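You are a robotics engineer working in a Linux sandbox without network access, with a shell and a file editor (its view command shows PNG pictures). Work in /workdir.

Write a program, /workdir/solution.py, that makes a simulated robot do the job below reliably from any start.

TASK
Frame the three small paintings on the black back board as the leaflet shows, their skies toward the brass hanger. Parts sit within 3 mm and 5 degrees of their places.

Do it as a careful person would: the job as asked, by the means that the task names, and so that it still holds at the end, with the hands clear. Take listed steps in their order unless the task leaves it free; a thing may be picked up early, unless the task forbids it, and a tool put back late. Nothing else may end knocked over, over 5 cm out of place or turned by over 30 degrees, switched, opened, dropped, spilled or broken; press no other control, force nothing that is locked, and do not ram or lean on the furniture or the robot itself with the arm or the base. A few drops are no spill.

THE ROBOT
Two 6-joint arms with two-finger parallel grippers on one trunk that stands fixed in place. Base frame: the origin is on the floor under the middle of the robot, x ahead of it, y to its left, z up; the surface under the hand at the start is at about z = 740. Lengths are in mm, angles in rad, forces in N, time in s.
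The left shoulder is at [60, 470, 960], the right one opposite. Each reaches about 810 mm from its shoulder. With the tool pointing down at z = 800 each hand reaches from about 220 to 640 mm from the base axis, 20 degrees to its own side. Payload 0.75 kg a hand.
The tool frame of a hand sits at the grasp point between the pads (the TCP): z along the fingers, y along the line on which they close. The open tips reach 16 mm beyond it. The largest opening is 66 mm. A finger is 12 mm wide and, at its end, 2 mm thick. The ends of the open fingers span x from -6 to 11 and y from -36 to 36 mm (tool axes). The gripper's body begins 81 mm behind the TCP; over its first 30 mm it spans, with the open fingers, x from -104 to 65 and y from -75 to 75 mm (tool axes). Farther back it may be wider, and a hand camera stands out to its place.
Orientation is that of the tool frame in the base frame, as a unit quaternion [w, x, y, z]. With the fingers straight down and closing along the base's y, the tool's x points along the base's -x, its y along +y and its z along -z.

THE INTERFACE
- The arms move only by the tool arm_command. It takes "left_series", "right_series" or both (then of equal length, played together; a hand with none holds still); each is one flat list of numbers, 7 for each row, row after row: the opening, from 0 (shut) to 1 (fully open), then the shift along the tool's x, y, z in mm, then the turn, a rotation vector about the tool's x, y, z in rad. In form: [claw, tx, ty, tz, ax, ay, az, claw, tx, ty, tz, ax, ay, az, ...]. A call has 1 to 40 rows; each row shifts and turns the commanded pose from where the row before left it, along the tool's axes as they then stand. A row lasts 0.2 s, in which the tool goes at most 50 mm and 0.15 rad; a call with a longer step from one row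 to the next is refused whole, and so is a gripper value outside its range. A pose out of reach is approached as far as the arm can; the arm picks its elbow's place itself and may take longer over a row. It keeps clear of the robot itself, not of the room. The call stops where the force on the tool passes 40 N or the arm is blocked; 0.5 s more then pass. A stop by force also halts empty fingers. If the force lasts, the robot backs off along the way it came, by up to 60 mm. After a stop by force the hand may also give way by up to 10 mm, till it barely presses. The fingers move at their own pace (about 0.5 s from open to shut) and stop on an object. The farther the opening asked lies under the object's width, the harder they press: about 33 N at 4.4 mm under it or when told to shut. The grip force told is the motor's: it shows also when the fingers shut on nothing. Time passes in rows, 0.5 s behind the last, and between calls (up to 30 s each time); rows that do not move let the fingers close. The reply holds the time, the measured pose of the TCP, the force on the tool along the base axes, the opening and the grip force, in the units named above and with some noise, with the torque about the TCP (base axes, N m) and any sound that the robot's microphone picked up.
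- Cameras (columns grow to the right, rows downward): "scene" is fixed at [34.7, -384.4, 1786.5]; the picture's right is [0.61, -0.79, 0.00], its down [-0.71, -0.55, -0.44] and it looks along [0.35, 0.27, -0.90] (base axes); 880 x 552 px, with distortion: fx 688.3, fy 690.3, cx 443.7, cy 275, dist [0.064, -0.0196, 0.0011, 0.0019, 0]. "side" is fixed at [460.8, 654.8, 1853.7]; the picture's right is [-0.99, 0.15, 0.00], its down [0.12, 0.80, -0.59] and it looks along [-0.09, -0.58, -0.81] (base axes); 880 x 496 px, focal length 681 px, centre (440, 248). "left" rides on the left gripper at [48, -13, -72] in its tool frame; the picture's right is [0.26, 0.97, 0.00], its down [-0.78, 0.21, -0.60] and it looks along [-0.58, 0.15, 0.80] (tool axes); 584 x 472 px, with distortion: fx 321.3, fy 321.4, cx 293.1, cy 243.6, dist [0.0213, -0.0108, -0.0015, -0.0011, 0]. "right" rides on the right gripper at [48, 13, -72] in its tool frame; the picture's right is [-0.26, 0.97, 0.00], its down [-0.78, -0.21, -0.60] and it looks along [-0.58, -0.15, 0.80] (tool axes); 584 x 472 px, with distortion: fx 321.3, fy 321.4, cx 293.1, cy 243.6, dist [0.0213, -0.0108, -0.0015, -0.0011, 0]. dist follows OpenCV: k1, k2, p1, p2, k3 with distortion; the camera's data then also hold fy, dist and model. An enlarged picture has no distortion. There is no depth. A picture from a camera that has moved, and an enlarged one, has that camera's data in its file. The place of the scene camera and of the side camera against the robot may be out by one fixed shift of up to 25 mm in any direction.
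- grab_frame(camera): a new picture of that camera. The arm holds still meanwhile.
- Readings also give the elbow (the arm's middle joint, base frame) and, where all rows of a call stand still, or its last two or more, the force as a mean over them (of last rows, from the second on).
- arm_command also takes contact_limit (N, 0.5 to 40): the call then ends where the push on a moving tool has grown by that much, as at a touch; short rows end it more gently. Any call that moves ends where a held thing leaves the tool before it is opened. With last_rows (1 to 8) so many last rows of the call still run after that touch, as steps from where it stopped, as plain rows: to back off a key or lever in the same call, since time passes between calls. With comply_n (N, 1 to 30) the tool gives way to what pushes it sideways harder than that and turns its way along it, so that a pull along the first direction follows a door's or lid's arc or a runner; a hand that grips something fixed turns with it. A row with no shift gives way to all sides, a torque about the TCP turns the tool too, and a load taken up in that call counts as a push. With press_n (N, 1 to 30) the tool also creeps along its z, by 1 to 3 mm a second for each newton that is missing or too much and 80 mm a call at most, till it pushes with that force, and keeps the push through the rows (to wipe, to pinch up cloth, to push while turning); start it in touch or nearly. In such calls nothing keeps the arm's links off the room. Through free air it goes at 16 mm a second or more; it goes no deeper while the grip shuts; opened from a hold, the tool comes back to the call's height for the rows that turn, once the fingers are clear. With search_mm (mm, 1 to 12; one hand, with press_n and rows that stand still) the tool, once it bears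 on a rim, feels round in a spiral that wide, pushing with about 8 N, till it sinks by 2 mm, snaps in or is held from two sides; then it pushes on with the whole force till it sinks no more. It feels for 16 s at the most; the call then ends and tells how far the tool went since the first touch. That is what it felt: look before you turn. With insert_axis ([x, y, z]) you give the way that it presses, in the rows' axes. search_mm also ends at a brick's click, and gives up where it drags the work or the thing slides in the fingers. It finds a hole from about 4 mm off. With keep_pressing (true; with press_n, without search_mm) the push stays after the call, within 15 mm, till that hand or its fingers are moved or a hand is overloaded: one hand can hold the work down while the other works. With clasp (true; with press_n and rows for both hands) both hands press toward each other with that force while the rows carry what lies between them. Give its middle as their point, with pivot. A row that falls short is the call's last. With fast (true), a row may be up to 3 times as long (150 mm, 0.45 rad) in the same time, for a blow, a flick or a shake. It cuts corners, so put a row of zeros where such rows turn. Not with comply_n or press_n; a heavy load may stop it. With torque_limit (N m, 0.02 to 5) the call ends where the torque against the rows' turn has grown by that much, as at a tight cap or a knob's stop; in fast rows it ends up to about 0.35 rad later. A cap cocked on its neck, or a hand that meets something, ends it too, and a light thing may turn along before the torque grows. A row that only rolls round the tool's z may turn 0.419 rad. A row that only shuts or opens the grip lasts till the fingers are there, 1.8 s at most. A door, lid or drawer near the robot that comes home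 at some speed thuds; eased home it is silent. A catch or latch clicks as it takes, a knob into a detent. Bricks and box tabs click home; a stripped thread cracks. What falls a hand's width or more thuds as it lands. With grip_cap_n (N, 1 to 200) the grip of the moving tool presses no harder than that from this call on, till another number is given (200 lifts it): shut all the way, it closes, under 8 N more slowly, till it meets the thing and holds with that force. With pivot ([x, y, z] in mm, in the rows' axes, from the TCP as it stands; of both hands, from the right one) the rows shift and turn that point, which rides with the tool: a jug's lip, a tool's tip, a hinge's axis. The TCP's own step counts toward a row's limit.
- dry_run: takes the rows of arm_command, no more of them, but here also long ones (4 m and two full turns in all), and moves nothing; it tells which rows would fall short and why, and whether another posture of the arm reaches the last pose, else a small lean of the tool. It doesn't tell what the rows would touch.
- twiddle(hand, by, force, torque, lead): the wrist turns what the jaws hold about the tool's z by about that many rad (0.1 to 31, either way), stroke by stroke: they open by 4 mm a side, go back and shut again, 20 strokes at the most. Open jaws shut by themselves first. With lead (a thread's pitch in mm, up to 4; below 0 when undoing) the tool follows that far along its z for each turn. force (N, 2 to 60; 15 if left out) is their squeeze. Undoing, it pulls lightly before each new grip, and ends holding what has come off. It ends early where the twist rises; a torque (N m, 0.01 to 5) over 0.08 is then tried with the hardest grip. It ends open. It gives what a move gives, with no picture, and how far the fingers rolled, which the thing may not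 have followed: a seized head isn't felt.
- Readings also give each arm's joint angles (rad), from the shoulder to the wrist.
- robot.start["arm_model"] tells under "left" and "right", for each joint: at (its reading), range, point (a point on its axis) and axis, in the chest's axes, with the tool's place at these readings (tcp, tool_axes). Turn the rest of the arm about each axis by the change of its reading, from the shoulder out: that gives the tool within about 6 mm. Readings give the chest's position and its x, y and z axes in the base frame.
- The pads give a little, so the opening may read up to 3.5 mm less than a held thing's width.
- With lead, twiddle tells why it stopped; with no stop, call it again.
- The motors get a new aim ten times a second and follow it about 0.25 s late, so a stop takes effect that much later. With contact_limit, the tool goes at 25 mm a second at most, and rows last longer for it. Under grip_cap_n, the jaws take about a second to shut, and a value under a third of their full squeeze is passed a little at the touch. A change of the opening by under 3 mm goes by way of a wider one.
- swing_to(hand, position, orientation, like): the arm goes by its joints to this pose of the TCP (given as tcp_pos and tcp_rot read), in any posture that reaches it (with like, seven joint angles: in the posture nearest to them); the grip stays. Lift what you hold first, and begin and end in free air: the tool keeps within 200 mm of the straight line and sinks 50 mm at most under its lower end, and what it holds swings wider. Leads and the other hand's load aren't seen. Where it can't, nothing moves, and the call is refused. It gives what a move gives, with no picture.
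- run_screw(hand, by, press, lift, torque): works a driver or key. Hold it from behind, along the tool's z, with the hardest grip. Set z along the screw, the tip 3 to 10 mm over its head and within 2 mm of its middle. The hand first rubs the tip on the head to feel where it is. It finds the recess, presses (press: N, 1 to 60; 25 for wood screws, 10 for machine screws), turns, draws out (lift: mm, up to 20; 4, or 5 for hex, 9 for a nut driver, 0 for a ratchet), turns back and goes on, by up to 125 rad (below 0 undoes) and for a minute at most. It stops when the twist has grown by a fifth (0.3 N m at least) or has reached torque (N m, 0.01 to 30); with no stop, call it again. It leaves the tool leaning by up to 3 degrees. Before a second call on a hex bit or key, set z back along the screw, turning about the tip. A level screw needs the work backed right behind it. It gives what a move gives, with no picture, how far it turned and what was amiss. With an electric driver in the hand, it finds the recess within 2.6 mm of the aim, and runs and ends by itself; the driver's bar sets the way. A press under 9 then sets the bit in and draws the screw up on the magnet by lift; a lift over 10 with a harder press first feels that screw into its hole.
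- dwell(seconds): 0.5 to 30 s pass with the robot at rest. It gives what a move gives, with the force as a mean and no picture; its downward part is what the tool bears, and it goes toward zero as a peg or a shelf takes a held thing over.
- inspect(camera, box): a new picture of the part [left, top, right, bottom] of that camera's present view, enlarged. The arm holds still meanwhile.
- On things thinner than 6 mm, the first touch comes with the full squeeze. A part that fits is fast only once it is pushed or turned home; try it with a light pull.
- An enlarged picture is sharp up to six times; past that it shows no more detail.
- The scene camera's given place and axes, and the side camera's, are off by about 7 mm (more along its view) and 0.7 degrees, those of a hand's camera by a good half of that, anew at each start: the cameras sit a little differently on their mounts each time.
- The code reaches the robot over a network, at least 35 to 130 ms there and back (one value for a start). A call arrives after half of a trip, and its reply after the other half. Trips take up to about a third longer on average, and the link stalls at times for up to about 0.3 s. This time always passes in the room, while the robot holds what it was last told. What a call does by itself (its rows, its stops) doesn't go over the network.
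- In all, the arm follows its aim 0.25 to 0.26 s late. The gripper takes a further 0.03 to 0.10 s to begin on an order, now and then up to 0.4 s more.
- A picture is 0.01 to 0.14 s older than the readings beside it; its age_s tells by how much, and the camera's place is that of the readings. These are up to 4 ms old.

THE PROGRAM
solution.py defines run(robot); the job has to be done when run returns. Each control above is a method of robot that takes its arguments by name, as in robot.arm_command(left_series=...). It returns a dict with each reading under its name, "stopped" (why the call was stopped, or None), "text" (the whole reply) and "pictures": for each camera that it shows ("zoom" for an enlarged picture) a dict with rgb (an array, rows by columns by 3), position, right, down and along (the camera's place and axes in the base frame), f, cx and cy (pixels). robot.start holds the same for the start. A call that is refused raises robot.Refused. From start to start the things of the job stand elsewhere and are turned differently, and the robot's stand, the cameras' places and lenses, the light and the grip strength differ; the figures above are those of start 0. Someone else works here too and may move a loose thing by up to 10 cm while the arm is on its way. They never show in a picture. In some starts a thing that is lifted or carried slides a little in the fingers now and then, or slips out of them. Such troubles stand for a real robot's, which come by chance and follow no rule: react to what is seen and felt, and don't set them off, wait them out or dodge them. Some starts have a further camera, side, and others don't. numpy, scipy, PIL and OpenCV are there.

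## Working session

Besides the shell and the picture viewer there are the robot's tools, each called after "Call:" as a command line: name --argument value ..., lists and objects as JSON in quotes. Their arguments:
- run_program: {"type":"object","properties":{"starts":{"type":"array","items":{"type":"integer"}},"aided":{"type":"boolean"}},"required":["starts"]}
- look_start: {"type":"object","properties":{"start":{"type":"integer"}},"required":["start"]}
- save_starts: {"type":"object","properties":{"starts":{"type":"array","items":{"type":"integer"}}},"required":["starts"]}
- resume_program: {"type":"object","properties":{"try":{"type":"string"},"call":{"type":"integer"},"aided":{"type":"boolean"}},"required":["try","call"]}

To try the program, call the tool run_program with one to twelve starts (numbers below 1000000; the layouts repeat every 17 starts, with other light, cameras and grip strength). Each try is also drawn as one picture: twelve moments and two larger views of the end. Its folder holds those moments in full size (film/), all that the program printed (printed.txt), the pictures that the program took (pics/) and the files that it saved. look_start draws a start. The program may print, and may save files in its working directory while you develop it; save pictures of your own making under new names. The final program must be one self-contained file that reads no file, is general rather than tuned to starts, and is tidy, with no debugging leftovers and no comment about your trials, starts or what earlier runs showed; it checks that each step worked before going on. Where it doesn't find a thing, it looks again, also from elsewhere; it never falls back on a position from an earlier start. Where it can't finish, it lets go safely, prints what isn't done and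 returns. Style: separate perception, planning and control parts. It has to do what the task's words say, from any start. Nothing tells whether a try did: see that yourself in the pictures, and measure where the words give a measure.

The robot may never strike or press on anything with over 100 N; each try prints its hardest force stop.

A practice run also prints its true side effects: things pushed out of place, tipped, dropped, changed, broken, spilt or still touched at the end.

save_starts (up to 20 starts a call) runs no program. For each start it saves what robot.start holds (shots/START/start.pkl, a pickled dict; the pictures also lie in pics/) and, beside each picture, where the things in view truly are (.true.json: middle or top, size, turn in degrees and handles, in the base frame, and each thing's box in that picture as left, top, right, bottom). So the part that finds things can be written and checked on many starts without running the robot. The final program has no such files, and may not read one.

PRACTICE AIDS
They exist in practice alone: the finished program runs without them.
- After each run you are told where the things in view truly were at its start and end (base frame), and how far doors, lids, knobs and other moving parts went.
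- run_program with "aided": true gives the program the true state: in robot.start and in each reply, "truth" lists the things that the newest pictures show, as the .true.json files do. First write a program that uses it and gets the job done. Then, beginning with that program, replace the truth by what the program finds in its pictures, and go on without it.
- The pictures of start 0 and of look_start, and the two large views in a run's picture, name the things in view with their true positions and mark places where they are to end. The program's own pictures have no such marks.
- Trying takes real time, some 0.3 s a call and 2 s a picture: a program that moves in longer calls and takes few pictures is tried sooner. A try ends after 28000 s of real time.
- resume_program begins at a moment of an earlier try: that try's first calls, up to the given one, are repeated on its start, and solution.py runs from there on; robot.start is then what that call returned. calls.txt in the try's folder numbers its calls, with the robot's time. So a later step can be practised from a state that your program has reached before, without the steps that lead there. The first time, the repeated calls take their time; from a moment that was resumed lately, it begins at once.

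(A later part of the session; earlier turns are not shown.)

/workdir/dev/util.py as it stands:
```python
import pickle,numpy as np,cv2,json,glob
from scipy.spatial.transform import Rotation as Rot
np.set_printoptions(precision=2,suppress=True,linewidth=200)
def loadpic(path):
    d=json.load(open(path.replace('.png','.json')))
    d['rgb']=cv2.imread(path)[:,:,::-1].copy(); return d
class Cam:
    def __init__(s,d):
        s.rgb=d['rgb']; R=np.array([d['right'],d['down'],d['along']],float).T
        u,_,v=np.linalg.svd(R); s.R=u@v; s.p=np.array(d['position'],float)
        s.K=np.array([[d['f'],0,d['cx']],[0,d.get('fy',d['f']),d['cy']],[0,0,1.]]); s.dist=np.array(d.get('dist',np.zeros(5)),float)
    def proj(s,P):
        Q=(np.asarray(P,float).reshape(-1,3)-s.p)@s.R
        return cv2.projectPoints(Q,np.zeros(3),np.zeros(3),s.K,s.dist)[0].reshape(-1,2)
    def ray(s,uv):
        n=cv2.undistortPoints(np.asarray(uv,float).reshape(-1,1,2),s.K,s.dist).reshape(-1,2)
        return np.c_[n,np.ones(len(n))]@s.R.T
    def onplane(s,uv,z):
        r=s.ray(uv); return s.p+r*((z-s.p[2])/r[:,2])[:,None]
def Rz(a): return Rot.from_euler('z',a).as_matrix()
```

View /workdir/v/a.png

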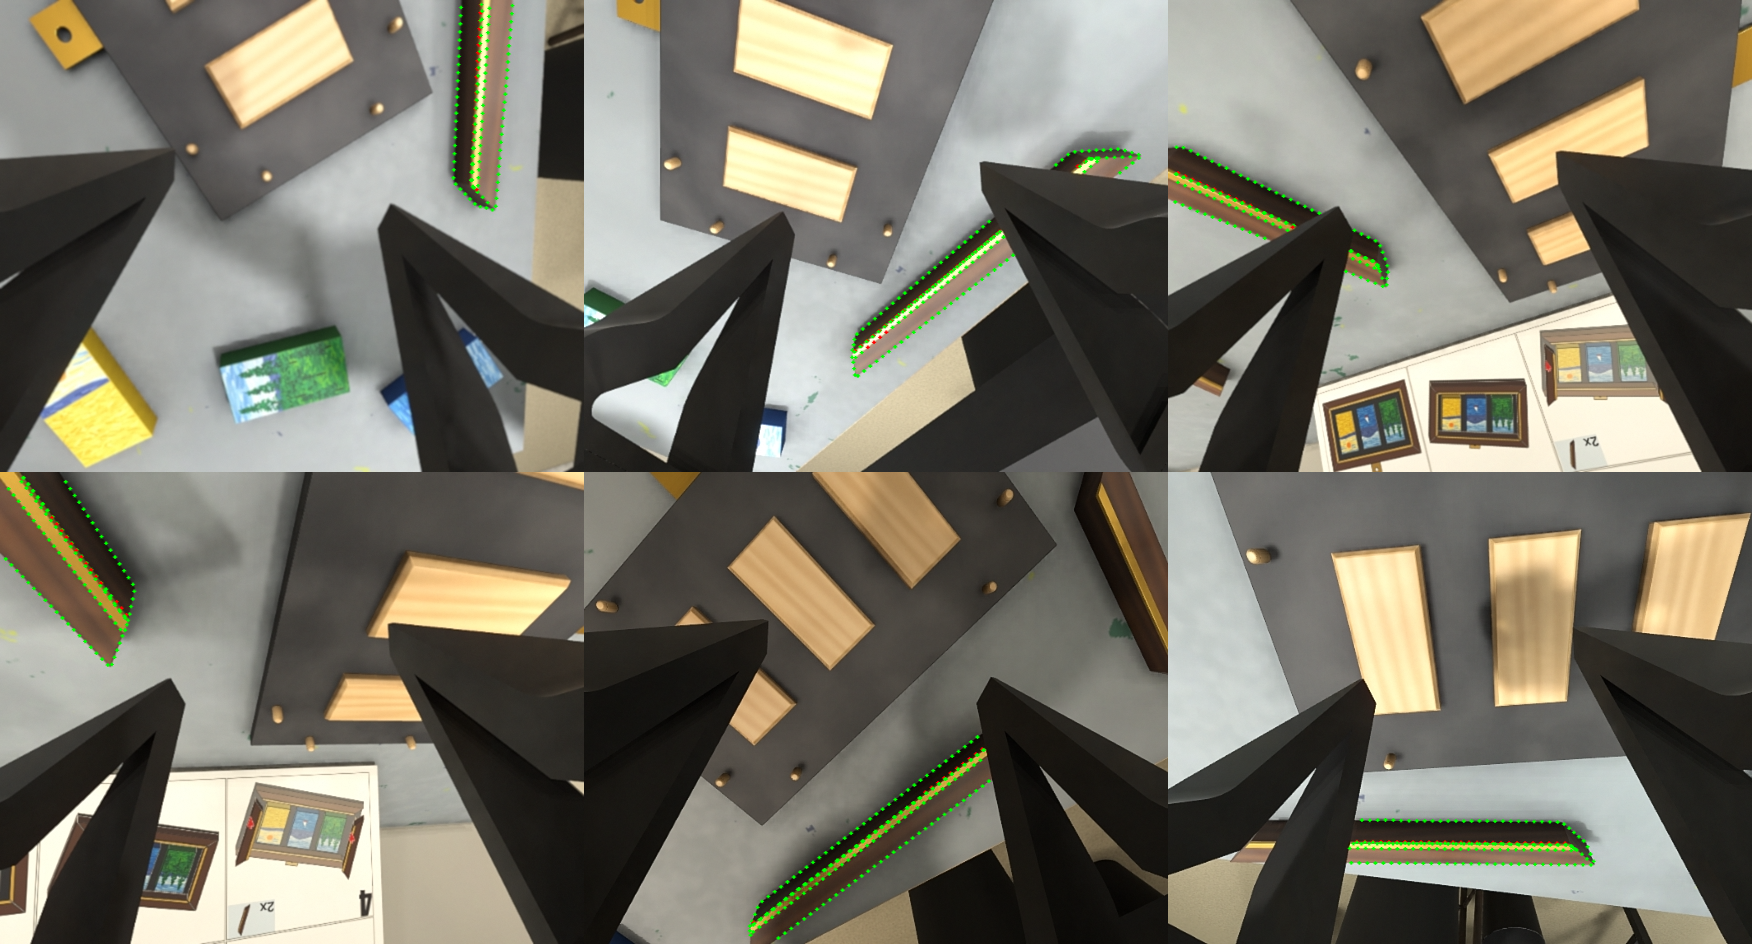

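```bash
cd /workdir; ls -la . src dev runs; cat src/00_head.py src/10_shapes.py src/20_kin.py
```

```text
.:
total 52
drwxr-xr-x  9 agent agent 4096 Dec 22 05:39 .
drwxr-xr-x 22 root  root  4096 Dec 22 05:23 ..
drwxr-xr-x  2 agent agent 4096 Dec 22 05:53 dev
drwxr-xr-x  2 agent agent 4096 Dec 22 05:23 pics
drwxr-xr-x 10 agent agent 4096 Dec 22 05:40 runs
drwxr-xr-x 19 agent agent 4096 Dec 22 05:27 shots
-rw-r--r--  1 agent agent 6519 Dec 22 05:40 solution.py
drwxr-xr-x  2 agent agent 4096 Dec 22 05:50 src
drwxr-xr-x  3 agent agent 4096 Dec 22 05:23 start0
-rw-r--r--  1 agent agent  728 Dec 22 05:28 tab.py
drwxr-xr-x  2 agent agent 4096 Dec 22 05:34 v

dev:
total 949508
drwxr-xr-x 2 agent agent      4096 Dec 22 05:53 .
drwxr-xr-x 9 agent agent      4096 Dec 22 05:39 ..
-rw-r--r-- 1 agent agent      4238 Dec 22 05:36 base0.py
-rw-r--r-- 1 agent agent       562 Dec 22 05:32 g0.py
-rw-r--r-- 1 agent agent      1396 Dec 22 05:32 g1.py
-rw-r--r-- 1 agent agent      2416 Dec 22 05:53 g10.py
-rw-r--r-- 1 agent agent      1640 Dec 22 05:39 g2.pkl
-rw-r--r-- 1 agent agent      1048 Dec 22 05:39 g2.py
-rw-r--r-- 1 agent agent      1521 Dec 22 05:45 g3.py
-rw-r--r-- 1 agent agent      6459 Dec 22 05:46 g4.pkl
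-rw-r--r-- 1 agent agent      2182 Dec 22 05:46 g4.py
-rw-r--r-- 1 agent agent 971936180 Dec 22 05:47 g5.pkl
-rw-r--r-- 1 agent agent      1407 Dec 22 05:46 g5.py
-rw-r--r-- 1 agent agent       752 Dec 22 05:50 g6.pkl
-rw-r--r-- 1 agent agent       707 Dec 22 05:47 g6.py
-rw-r--r-- 1 agent agent    248045 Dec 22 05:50 g7.pkl
-rw-r--r-- 1 agent agent       443 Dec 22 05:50 g7.py
-rw-r--r-- 1 agent agent       410 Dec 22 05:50 g8.py
-rw-r--r-- 1 agent agent      1714 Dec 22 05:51 g9.py
-rw-r--r-- 1 agent agent      5634 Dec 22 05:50 geo.py
-rw-r--r-- 1 agent agent       754 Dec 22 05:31 k0.py
-rw-r--r-- 1 agent agent       480 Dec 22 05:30 mont.py
-rw-r--r-- 1 agent agent      1176 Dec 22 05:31 reach0.py
-rw-r--r-- 1 agent agent      1059 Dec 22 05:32 util.py

runs:
total 40
drwxr-xr-x 10 agent agent 4096 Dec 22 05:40 .
drwxr-xr-x  9 agent agent 4096 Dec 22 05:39 ..
drwxr-xr-x  3 agent agent 4096 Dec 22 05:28 002_start13
drwxr-xr-x  4 agent agent 4096 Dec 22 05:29 003_start0
drwxr-xr-x  4 agent agent 4096 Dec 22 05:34 004_start0
drwxr-xr-x  4 agent agent 4096 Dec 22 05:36 005_start0
drwxr-xr-x  4 agent agent 4096 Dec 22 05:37 006_start0
drwxr-xr-x  4 agent agent 4096 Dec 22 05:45 007_start0
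drwxr-xr-x  4 agent agent 4096 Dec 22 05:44 007_start12
drwxr-xr-x  4 agent agent 4096 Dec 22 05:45 007_start15

src:
total 36
drwxr-xr-x 2 agent agent  4096 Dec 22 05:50 .
drwxr-xr-x 9 agent agent  4096 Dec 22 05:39 ..
-rw-r--r-- 1 agent agent  2260 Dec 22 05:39 00_head.py
-rw-r--r-- 1 agent agent  2576 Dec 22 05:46 10_shapes.py
-rw-r--r-- 1 agent agent  2429 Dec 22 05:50 20_kin.py
-rw-r--r-- 1 agent agent 12678 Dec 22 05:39 30_edges.py
"""Frame the triptych: three paintings onto the back board, then the long and the short mouldings.

Sections: geometry and shapes, kinematics, perception, planning, control, the job.
Lengths are in mm and angles in rad. Poses are 4 x 4 matrices in the base frame unless named otherwise.
"""
import itertools

import cv2
import numpy as np
from scipy.ndimage import gaussian_filter1d, maximum_filter1d
from scipy.spatial.transform import Rotation

deg = np.radians


# ======================================================================================================
# Geometry
# ======================================================================================================

def rot(axis, angle):
    c, s = np.cos(angle), np.sin(angle)
    i, j = {"x": (1, 2), "y": (2, 0), "z": (0, 1)}[axis]
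    matrix = np.eye(3)
    matrix[i, i], matrix[i, j], matrix[j, i], matrix[j, j] = c, -s, s, c
    return matrix


def pose(position=(0, 0, 0), rotation=None):
    matrix = np.eye(4)
    matrix[:3, 3] = position
    if rotation is not None:
        matrix[:3, :3] = rotation
    return matrix


def flat_pose(x, y, z, yaw):
    return pose((x, y, z), rot("z", yaw))


def inverse(matrix):
    return pose(-matrix[:3, :3].T @ matrix[:3, 3], matrix[:3, :3].T)


def apply(matrix, points):
    return np.asarray(points, float) @ matrix[:3, :3].T + matrix[:3, 3]


def yaw_of(matrix):
    return np.arctan2(matrix[1, 0] - matrix[0, 1], matrix[0, 0] + matrix[1, 1])


def tilt_of(matrix):
    return np.arccos(np.clip(matrix[2, 2], -1, 1))


def wrap(angle):
    return (angle + np.pi) % (2 * np.pi) - np.pi


def nudged(matrix, step):
    """The pose moved by step = (shift, rotation vector), both along its own axes."""
    return matrix @ pose(step[:3], Rotation.from_rotvec(step[3:]).as_matrix())


def difference(start, end):
    """The step that nudges start into end."""
    relative = inverse(start) @ end
    return np.r_[relative[:3, 3], Rotation.from_matrix(relative[:3, :3]).as_rotvec()]


def raised(matrix, height):
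    return pose((0, 0, height)) @ matrix


def rectangle(x0, x1, y0, y1):
    return np.array([(x0, y0), (x1, y0), (x1, y1), (x0, y1)], float)


def ring(outline, z):
    return np.c_[outline, np.full(len(outline), float(z))]


class Solid:
    """A convex solid through stacked rings of corners, with the colours that its faces roughly show.

    The rings listed as faint lie in shade or between like colours, so their edges are not looked for.
    """

    def __init__(self, rings, top, side=None, paint=None, faint=()):
        rings = np.array(rings, float)
        levels, count = rings.shape[:2]
        faces = [rings[0], rings[-1]]
        faces += [rings[[k, k, k + 1, k + 1], [i, (i + 1) % count, (i + 1) % count, i]]
                  for k in range(levels - 1) for i in range(count)]
        centres = np.array([face.mean(0) for face in faces])
        normals = np.array([np.cross(face, np.roll(face, -1, 0)).sum(0) for face in faces])
        normals /= np.linalg.norm(normals, axis=1, keepdims=True)
        self.corners = rings.reshape(-1, 3)
        normals *= np.sign(((centres - self.corners.mean(0)) * normals).sum(1))[:, None]
        self.normals, self.offsets = normals, (normals * centres).sum(1)
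        lit = np.clip(normals[:, 2:], 0, 1)
        self.colours = lit * np.array(top) + (1 - lit) * np.array(0.5 * np.array(top) if side is None else side)
        self.paint = paint
        edges, self.edge_faces = [], []
        for k, i in itertools.product(range(levels), range(count)):
            if k not in faint:
                edges.append(rings[k, [i, (i + 1) % count]])
                below, above = 2 + (k - 1) * count + i, 2 + k * count + i
                self.edge_faces.append((below if k else 0, above if k < levels - 1 else 1))
            if k < levels - 1:
                edges.append(rings[[k, k + 1], i])
                self.edge_faces.append((2 + k * count + (i - 1) % count, 2 + k * count + i))
        self.edges, self.edge_faces = np.array(edges), np.array(self.edge_faces)

    def cast(self, origin, rays):
        """Distance along each ray to the solid (inf for a miss) and the face that it enters."""
        slope = rays @ self.normals.T
        slope[np.abs(slope) < 1e-9] = 1e-9
        distance = (self.offsets - self.normals @ origin) / slope
        entering = np.where(slope < 0, distance, -np.inf)
        face = entering.argmax(1)
        near = entering[np.arange(len(rays)), face]
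        hit = (near > 0) & (near < np.where(slope > 0, distance, np.inf).min(1))
        return np.where(hit, near, np.inf), face

    def colour_at(self, faces, points):
        colours = self.colours[faces]
        if self.paint is not None:
            colours = np.where((faces == 1)[:, None], self.paint(points), colours)
        return colours


# ======================================================================================================
# Kinematics
# ======================================================================================================

SIDES = ("left", "right")
MIRROR = {"left": -1, "right": 1}
SHOULDER = {"left": np.array([60.0, 470.0, 960.0]), "right": np.array([60.0, -470.0, 960.0])}
UPPER_ARM = np.array([59.55, 0.0, 300.0])
FOREARM = 300.0
HAND = 199.75
JOINT_LOW = np.array([-3.05, -1.81, 0.23, -3.05, -1.83, -3.05])
JOINT_HIGH = np.array([3.05, 1.22, 3.10, 3.05, 2.19, 3.05])


def chain(side, joints):
    """The points and axes of the six joints, and the tool's pose."""
    sign = MIRROR[side]
    point, turn, points, axes = SHOULDER[side], np.eye(3), [], []
    links = ((0, 0, 0), UPPER_ARM, (0, 0, FOREARM), (0, 0, 0), (0, 0, 0), (0, 0, HAND))
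    for angle, axis, link in zip(joints, "zyyzyz", links):
        points.append(point)
        axes.append(sign * turn[:, 2] if axis == "z" else turn[:, 1])
        turn = turn @ rot(axis, sign * angle if axis == "z" else angle)
        point = point + turn @ link
    return np.array(points), np.array(axes), pose(point, turn)


def forward(side, joints):
    return chain(side, joints)[2]


def wrist_of(side, tool):
    return tool[:3, 3] - HAND * tool[:3, 2] - SHOULDER[side]


def joints_for(side, tool):
    """Joint angles with the elbow up and the wrist bent down; stretched if the pose is out of reach."""
    sign, wrist = MIRROR[side], wrist_of(side, tool)
    upper, kink = np.linalg.norm(UPPER_ARM), np.arctan2(UPPER_ARM[0], UPPER_ARM[2])
    waist = np.arctan2(wrist[1], wrist[0])
    bend = np.arccos(np.clip((wrist @ wrist - upper ** 2 - FOREARM ** 2) / (2 * upper * FOREARM), -1, 1))
    lift = (np.arctan2(np.hypot(wrist[0], wrist[1]), wrist[2])
            - np.arctan2(FOREARM * np.sin(bend), upper + FOREARM * np.cos(bend)))
    rest = (rot("z", waist) @ rot("y", lift + bend)).T @ tool[:3, :3]
    return np.array([sign * waist, lift - kink, bend + kink, sign * np.arctan2(rest[1, 2], rest[0, 2]),
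                     np.arccos(np.clip(rest[2, 2], -1, 1)), sign * np.arctan2(rest[2, 1], -rest[2, 0])])


def tool_jacobian(side, joints):
    """The tool's step, along its own axes, per radian of each joint."""
    points, axes, tool = chain(side, joints)
    return np.r_[(np.cross(axes, tool[:3, 3] - points) @ tool[:3, :3]).T, (axes @ tool[:3, :3]).T]
```

```bash
cd /workdir; cat src/30_edges.py; cat dev/geo.py
```

```text
# ======================================================================================================
# Perception: pictures and the fitting of shapes to their edges
# ======================================================================================================

class Picture:
    """A picture with its camera. Pixel coordinates are those of the camera without its distortion."""

    def __init__(self, data, gains=(1, 1, 1)):
        self.raw = np.asarray(data["rgb"])
        self.rgb = self.raw.astype(np.float32) * np.float32(gains)
        self.height, self.width = self.raw.shape[:2]
        self.focal = np.array([data["f"], data.get("fy", data["f"])], float)
        self.centre = np.array([data["cx"], data["cy"]], float)
        self.distortion = np.array(data.get("dist", np.zeros(5)), float)
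        axes = Rotation.from_matrix(np.array([data["right"], data["down"], data["along"]], float).T)
        self.told = pose(data["position"], axes.as_matrix())

    def project(self, points):
        return points[..., :2] / np.maximum(points[..., 2:], 1e-3) * self.focal + self.centre

    def rays(self, pixels):
        return np.c_[(pixels - self.centre) / self.focal, np.ones(len(pixels))]

    def distort(self, pixels):
        k1, k2, p1, p2, k3 = self.distortion
        x, y = np.moveaxis(np.clip((pixels - self.centre) / self.focal, -1.6, 1.6), -1, 0)
        r2 = x * x + y * y
        radial = 1 + r2 * (k1 + r2 * (k2 + r2 * k3))
        bent = np.stack([x * radial + 2 * p1 * x * y + p2 * (r2 + 2 * x * x),
                         y * radial + p1 * (r2 + 2 * y * y) + 2 * p2 * x * y], -1)
        return bent * self.focal + self.centre

    def contains(self, pixels, margin=0.0):
        x, y = np.moveaxis(self.distort(pixels), -1, 0)
        return (x > margin) & (x < self.width - margin) & (y > margin) & (y < self.height - margin)

    def sample(self, pixels):
        """Colours at an array of pixels with two or more leading axes."""
        grid = (self.distort(pixels) - 0.5).astype(np.float32).reshape(pixels.shape[0], -1, 2)
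        colours = cv2.remap(self.rgb, grid, None, cv2.INTER_LINEAR, borderMode=cv2.BORDER_REPLICATE)
        return colours.reshape(pixels.shape[:-1] + (3,))


class Body:
    """Solids at a pose in a camera's frame."""

    def __init__(self, solids, at):
        self.solids, self.at = solids, at


def cast_rays(bodies, rays):
    """For each ray from the camera: depth, body, solid, face and expected colour of what it meets first."""
    depth = np.full(len(rays), np.inf)
    owner = np.full((len(rays), 3), -1)
    colour = np.tile(np.array(TABLE_COLOUR, float), (len(rays), 1))
    for b, body in enumerate(bodies):
        origin, local = inverse(body.at)[:3, 3], rays @ body.at[:3, :3]
        for s, solid in enumerate(body.solids):
            distance, face = solid.cast(origin, local)
            nearer = np.flatnonzero(distance < depth)
            if len(nearer):
                depth[nearer] = distance[nearer]
                owner[nearer] = np.c_[np.full((len(nearer), 2), (b, s)), face[nearer]]
                colour[nearer] = solid.colour_at(face[nearer], origin + local[nearer] * distance[nearer, None])
    return depth, owner, colour


def edge_points(picture, body, spacing):
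    """Points along the body's edges that face the camera: place, direction, length in px, solid and faces."""
    eye = inverse(body.at)[:3, 3]
    found = []
    for s, solid in enumerate(body.solids):
        facing = solid.normals @ eye > solid.offsets
        chosen = facing[solid.edge_faces].any(1)
        for edge, faces in zip(solid.edges[chosen], solid.edge_faces[chosen]):
            ends = apply(body.at, edge)
            if ends[:, 2].max() < 20:
                continue
            span = np.array([0.0, 1.0])
            if ends[:, 2].min() < 20:
                span[ends[:, 2].argmin()] = (20 - ends[0, 2]) / (ends[1, 2] - ends[0, 2])
                ends = ends[0] + span[:, None] * (ends[1] - ends[0])
            chord = np.diff(picture.project(ends), axis=0)[0]
            length = np.hypot(*chord)
            if length < 1.5:
                continue
            count = int(np.ceil(length / spacing))
            along = (np.arange(count) + 0.5) / count
            along = along * ends[0, 2] / (along * ends[0, 2] + (1 - along) * ends[1, 2])
            points = edge[0] + (span[0] + along * (span[1] - span[0]))[:, None] * (edge[1] - edge[0])
            found.append(np.c_[points, np.tile([*chord / length, length / count, s, *faces], (count, 1))])
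    table = np.concatenate(found) if found else np.zeros((0, 9))
    return table[picture.contains(picture.project(apply(body.at, table[:, :3])), 4)]


def colour_metric(colours):
    """Colour differences with their grey part weakened, since shadows change that part most."""
    return colours - 0.5 * colours.mean(-1, keepdims=True)


class EdgeSamples:
    """The visible edge points of some bodies, and how well the picture shows each one at an offset across it."""

    STEP = 0.5

    def __init__(self, picture, bodies, wanted, reach, spacing=8.0):
        tables = [edge_points(picture, bodies[b], spacing) for b in wanted]
        table = np.concatenate(tables)
        body = np.repeat(wanted, [len(t) for t in tables])
        points = np.concatenate([apply(bodies[b].at, t[:, :3]) for b, t in zip(wanted, tables)])
        pixels, normal = picture.project(points), table[:, [4, 3]] * (1, -1)
        probes = pixels[:, None] + normal[:, None] * np.array([-2.5, -0.4, 0.4, 2.5])[:, None]
        depth, owner, colour = cast_rays(bodies, picture.rays(probes.reshape(-1, 2)))
        depth, owner, colour = depth.reshape(-1, 4), owner.reshape(-1, 4, 3), colour.reshape(-1, 4, 3)
        same_body = owner[..., 0] == body[:, None]
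        own = same_body & (owner[..., 1] == table[:, 6:7]) & (owner[..., 2:] == table[:, None, 7:9]).any(-1)
        hidden = ~same_body & (depth < points[:, 2:] - 3)
        expected = colour_metric(colour[:, 2] - colour[:, 1])
        wide = colour_metric(colour[:, 3] - colour[:, 0])
        contrast = np.linalg.norm(expected, axis=1)
        keep = own[:, 1:3].any(1) & ~hidden.any(1) & (contrast > 14)
        keep &= (expected * wide).sum(1) > 0.3 * contrast ** 2
        blurred = np.linalg.norm(wide - expected, axis=1)[keep] / contrast[keep]
        self.body, self.local, self.points = body[keep], table[keep, :3], points[keep]
        self.pixels, self.normal, self.solid = pixels[keep], normal[keep], table[keep, 6].astype(int)
        self.faces = table[keep, 7:9].astype(int)
        self.weight = table[keep, 5] / spacing / (1 + (3 * blurred) ** 2)
        self.offsets = np.arange(-reach, reach + 0.01, self.STEP)
        self.match = self.slope = np.zeros((0, len(self.offsets)))
        if keep.any():
            self._measure(picture, table[keep, 3:5] * table[keep, 5:6], expected[keep], contrast[keep])

    def _measure(self, picture, chord, expected, contrast):
        across = self.pixels[:, None] + self.normal[:, None] * self.offsets[:, None]
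        taps = across[:, :, None] + chord[:, None, None] * np.linspace(-0.4, 0.4, 5)[:, None]
        profile = colour_metric(picture.sample(taps).mean(2))
        change = 4.0 * gaussian_filter1d(profile, 0.9 / self.STEP, axis=1, order=1, mode="nearest") / self.STEP
        self.slope = (change * (expected / contrast[:, None])[:, None]).sum(-1) * picture.contains(across, 1.5)
        likeness = np.clip(self.slope / (np.linalg.norm(change, axis=-1) + 1e-6), 0, 1) ** 3
        strength = np.clip(self.slope - 4, 0, None) / (0.5 * contrast[:, None])
        peak = np.zeros(self.slope.shape, bool)
        peak[:, 1:-1] = (self.slope[:, 1:-1] >= self.slope[:, :-2]) & (self.slope[:, 1:-1] > self.slope[:, 2:])
        self.match = peak * likeness * np.tanh(strength)

    def peaks(self, count=4):
        """Offsets and qualities of the best few edges that the picture shows across each point."""
        index = np.argsort(-self.match, axis=1)[:, :count]
        rows = np.arange(len(index))[:, None]
        inner = np.clip(index, 1, len(self.offsets) - 2)
        before, at, after = (self.slope[rows, inner + k] for k in (-1, 0, 1))
        fine = np.clip(0.5 * (before - after) / np.minimum(before - 2 * at + after, -1e-6), -0.5, 0.5)
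        return self.offsets[inner] + fine * self.STEP, self.match[rows, index]

    def sensitivity(self, picture, frame):
        """How far each point moves across its edge, in px, per unit step of the given frame."""
        scale = self.normal * picture.focal / self.points[:, 2:]
        push = np.c_[scale, -(scale * self.points[:, :2]).sum(1) / self.points[:, 2]] @ frame[:3, :3]
        return np.c_[push, np.cross(apply(inverse(frame), self.points), push)]


class Fit:
    """A fitted pose in the camera's frame, its information matrix and the share of edges that agree."""

    def __init__(self, at, information, support, count, samples=None):
        self.at, self.information, self.support, self.count = at, information, support, count
        self.samples = samples


def search_step(samples, jacobian, mean, covariance, reach):
    """The likeliest step by sampling: rounds of candidates, each drawn around the best of the round before."""
    generator = np.random.default_rng(0)
    rows = np.arange(len(jacobian))
    root, prior = np.linalg.cholesky(covariance), np.linalg.inv(covariance)
    elite, scale = mean[None], 1.0
    for width in np.geomspace(max(reach / 5, 1.5), 1.0, 5):
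        score = gaussian_filter1d(maximum_filter1d(samples.match, int(2 * width) | 1, axis=1), 2 * width, axis=1)
        score = np.pad(score * samples.weight[:, None], ((0, 0), (1, 1)))
        noise = generator.standard_normal((1500, len(mean))) @ root.T
        steps = np.r_[elite, elite[generator.integers(len(elite), size=len(noise))] + scale * noise]
        index = np.clip(np.rint((steps @ jacobian.T + reach) / samples.STEP).astype(int) + 1, 0, score.shape[1] - 1)
        total = score[rows, index].sum(1) - 0.25 * (((steps - mean) @ prior) * (steps - mean)).sum(1)
        elite, scale = steps[np.argsort(-total)[:25]], scale * 0.5
    return elite[0]


def refine_step(samples, jacobian, mean, covariance, step, widths):
    """Robust least squares from a starting step, with soft choices between the edges near each point."""
    offsets, quality = samples.peaks()
    prior = np.linalg.inv(covariance)
    for width in np.repeat(widths, 3):
        miss = offsets - (jacobian @ step)[:, None]
        share = quality * np.exp(-0.5 * (miss / width) ** 2)
        share /= share.sum(1, keepdims=True) + 0.08
        weight = samples.weight / max(width, 1.2) ** 2
        information = (jacobian * (weight * share.sum(1))[:, None]).T @ jacobian
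        pull = jacobian.T @ (weight * (share * miss).sum(1)) + prior @ (mean - step)
        step = step + np.linalg.solve(information + prior, pull)
    miss = offsets - (jacobian @ step)[:, None]
    samples.agrees = ((np.abs(miss) < 1.5) & (quality > 0.2)).any(1)
    samples.found = offsets[np.arange(len(miss)), (quality * np.exp(-0.5 * miss ** 2)).argmax(1)]
    return step, information


def fit_bodies(picture, bodies, wanted, frame, covariance, spacing=8.0):
    """Move the wanted bodies, as one with the given frame, onto their edges in the picture.

    The covariance is that of a step of the frame before the picture is known. The bodies stay where they fit.
    """
    carried = [inverse(frame) @ bodies[b].at for b in wanted]
    current, reach = frame, 8.0
    for stage in range(4):
        samples = EdgeSamples(picture, bodies, wanted, reach, spacing)
        if len(samples.points) < 6:
            return Fit(frame, np.zeros((6, 6)), 0.0, 0.0)
        jacobian, mean = samples.sensitivity(picture, current), difference(current, frame)
        if stage == 0:
            reach = float(np.clip(np.ceil(2.5 * np.sqrt(np.percentile(
                ((jacobian @ covariance) * jacobian).sum(1), 75))) + 3, 6, 60))
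            samples = EdgeSamples(picture, bodies, wanted, reach, spacing)
        start = search_step(samples, jacobian, mean, covariance, reach) if stage == 0 else np.zeros(6)
        step, information = refine_step(samples, jacobian, mean, covariance, start,
                                        ((2.5, 1.5), (2.5, 1.5, 1.0), (1.5, 1.0), (1.0, 0.7))[stage])
        current, reach = nudged(current, step), 8.0 if stage == 0 else 5.0
        for b, relative in zip(wanted, carried):
            bodies[b].at = current @ relative
    count = float(samples.weight @ samples.agrees)
    return Fit(current, information, count / samples.weight.sum(), count, samples)

# parametric shapes for calibration
import sys; sys.path.insert(0,'/workdir/dev')
exec(''.join(open(f'/workdir/src/{n}.py').read() for n in ('00_head','10_shapes','20_kin','30_edges')))
from util import loadpic
import pickle
np.set_printoptions(precision=2,suppress=True,linewidth=200)
TABLE_COLOUR=(150,152,152)
G=dict(L=132.9,W=83.9,T=8.3,bw=19.65,bl=40.7,bh=4.6,bc=1.8,bch=2.7,pitch=70,px=85,py=73,qx=122,qy=42,pr=2.9,pt=2.2,ps=16.8,ph=18.4,hw=14,hl=110,hz0=0,hz1=3.2,
       mw=11,mh=20,ml=83.5,g0=5.5,g1=10.5,gh=21.5,ge=0.5, fxp=6,fxm=-6,fz=16,ft=2,fy0=0,sxp=17,sxm=-21,sy0=2,sy1=20)
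def board(g):
    R=rectangle(-g['L'],g['L'],-g['W'],g['W']); S=[Solid([ring(R,0),ring(R,g['T'])],(70,68,68),(30,30,30))]
    H=rectangle(-g['hw'],g['hw'],g['W'],g['hl']); S.append(Solid([ring(H,g['hz0']),ring(H,g['hz1'])],(190,145,50)))
    for x in (-g['pitch'],0,g['pitch']):
        a=rectangle(x-g['bw'],x+g['bw'],-g['bl'],g['bl']); c=g['bc']; b=rectangle(x-g['bw']+c,x+g['bw']-c,-g['bl']+c,g['bl']-c)
        S.append(Solid([ring(a,g['T']),ring(a,g['T']+g['bh']),ring(b,g['T']+g['bh']+g['bch'])],(235,190,135),(150,110,70),faint=(0,)))
    u=np.array([(np.cos(a),np.sin(a)) for a in np.arange(10)*np.pi/5])*1.03
    for sx,sy in itertools.product((-1,1),(-1,1)):
        for c in ((sx*g['px'],sy*g['py']),(sx*g['qx'],sy*g['qy'])):
            S.append(Solid([ring(c+u*g['pr'],g['T']),ring(c+u*g['pr'],g['ps']),ring(c+u*g['pt'],g['ph'])],(215,170,120),(190,145,100),faint=(0,)))
    return S
def moulding(g,half=None):
    h=g['ml'] if half is None else half; w=g['mw']
    def trap(y0,y1,e=0): return np.array([(-h+e+(y0+w),y0),(h-e-(y0+w),y0),(h-e-(y1+w),y1),(-h+e+(y1+w),y1)])
    a=trap(-w,w); b=trap(g['g0'],g['g1'],g['ge'])
    return [Solid([ring(a,0),ring(a,g['mh'])],(115,80,65),(50,35,28)),Solid([ring(b,g['mh']),ring(b,g['gh'])],(240,200,85),(150,110,35))]
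def fingers(g,width):
    S=[]
    for s in (1,-1):
        f=lambda o,z:ring((np.array(o)+(0,width/2))*(1,s),z)
        S.append(Solid([f(rectangle(-2.35,7.6,0,1.78),15.62),f([(-20.25,4.91),(17.78,4.91),(17.78,24.03),(-20.25,24.03)],-35)],(35,35,33),(35,35,33)))
    for s in (1,-1):
        prof=np.array([(18,-33),(24.5,-38),(27.5,-46),(26,-55),(22,-75),(-26,-75),(-27,-50),(-19.5,-33)])
        S.append(Solid([np.c_[prof[:,0],np.full(len(prof),s*(width/2+y)),prof[:,1]] for y in (5,26)],(35,35,33),(35,35,33)))
    return S
def draw(pic,bodies,fits=(),scale=1,wire=True):
    im=cv2.resize(pic.raw[:,:,::-1].copy(),None,fx=scale,fy=scale,interpolation=cv2.INTER_CUBIC)
    P=lambda p:tuple(int(v) for v in np.rint((pic.distort(np.array(p))*scale-0.5)*16))
    if wire:
      for b in bodies:
        t=edge_points(pic,b,3)
        for p in pic.project(apply(b.at,t[:,:3])): cv2.circle(im,P(p),4,(255,255,0),-1,cv2.LINE_AA,4)
    for f in fits:
        s=f.samples
        if s is None: continue
        for p,n,o,a in zip(s.pixels,s.normal,s.found,s.agrees):
            cv2.circle(im,P(p+n*o*a),20,(0,255,0) if a else (0,0,255),-1,cv2.LINE_AA,4)
    return im
def diag(t,r): return np.diag(np.r_[np.ones(3)*t,np.ones(3)*np.radians(r)]**2)
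def tile(ims,nc):
    h=max(i.shape[0] for i in ims); w=max(i.shape[1] for i in ims); T=[]
    for i in ims:
        t=np.zeros((h,w,3),np.uint8); t[:i.shape[0],:i.shape[1]]=i; T.append(t)
    while len(T)%nc: T.append(np.zeros((h,w,3),np.uint8))
    return np.vstack([np.hstack(T[k:k+nc]) for k in range(0,len(T),nc)])
def q2R(q): return Rotation.from_quat([q[1],q[2],q[3],q[0]]).as_matrix()
def reading(r,n): return pose(r[n+'_tcp_pos'],q2R(r[n+'_tcp_rot']))
MOUNTS={'left':pose((48.2,-12.7,-73.2),Rotation.from_rotvec([-0.5441,-0.4186,1.2652]).as_matrix()),
        'right':pose((48.4,12.9,-72.9),Rotation.from_rotvec([-0.4477,-0.5830,1.7601]).as_matrix())}
def sample_params(solids,s):
    """edge index and parameter of each sample"""
    out=[]
    for k,f,p in zip(s.solid,s.faces,s.local):
        so=solids[k]; e=np.flatnonzero((so.edge_faces==f).all(1))[0]; a,b=so.edges[e]
        out.append((k,e,(p-a)@(b-a)/((b-a)@(b-a))))
    return out
def calib(obs,g,names,pose_prior,gprior=3.0,use=None):
    """obs: list of (pic, shapefn, group, fit). returns new g and per-group steps"""
    groups=sorted(set(o[2] for o in obs)); n=len(names); N=n+6*len(groups); H=np.zeros((N,N)); b=np.zeros(N); res=[]
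    for pic,fn,grp,fit in obs:
        s=fit.samples; so=fn(g); sp=sample_params(so,s)
        pts=lambda so:np.array([so[k].edges[e][0]*(1-t)+so[k].edges[e][1]*t for k,e,t in sp])
        off=lambda so:((pic.project(apply(fit.at,pts(so)))-s.pixels)*s.normal).sum(1)
        o0=off(so); J=np.zeros((len(o0),N))
        for i,nm in enumerate(names):
            g2=dict(g); g2[nm]+=0.05; J[:,i]=(off(fn(g2))-o0)/0.05
        k=n+6*groups.index(grp); J[:,k:k+6]=s.sensitivity(pic,fit.at)
        offs,q=s.peaks(); miss=offs-o0[:,None]; j=(q*np.exp(-0.5*(miss/2.5)**2)).argmax(1); r=miss[np.arange(len(j)),j]; qq=q[np.arange(len(j)),j]
        w=s.weight*qq/(1+(r/calib.width)**2)**2
        if use is not None: w=w*use(so,s,sp)
        H+=(J*w[:,None]).T@J; b+=J.T@(w*r); res+=list(r[w>0.05])
    H[:n,:n]+=np.eye(n)/gprior**2
    for i,grp in enumerate(groups):
        k=n+6*i; P,m=pose_prior(grp); H[k:k+6,k:k+6]+=P; b[k:k+6]+=P@m
    x=np.linalg.solve(H,b); sd=np.sqrt(np.diag(np.linalg.inv(H)))
    g=dict(g)
    for i,nm in enumerate(names): g[nm]+=x[i]
    print('rms',np.sqrt(np.mean(np.square(res))).round(3),'med',np.median(np.abs(res)).round(3),len(res),' '.join(f'{nm}={g[nm]:.2f}({sd[i]:.2f})' for i,nm in enumerate(names)))
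    return g,{grp:x[n+6*i:n+6*i+6] for i,grp in enumerate(groups)}
calib.width=2.0
```

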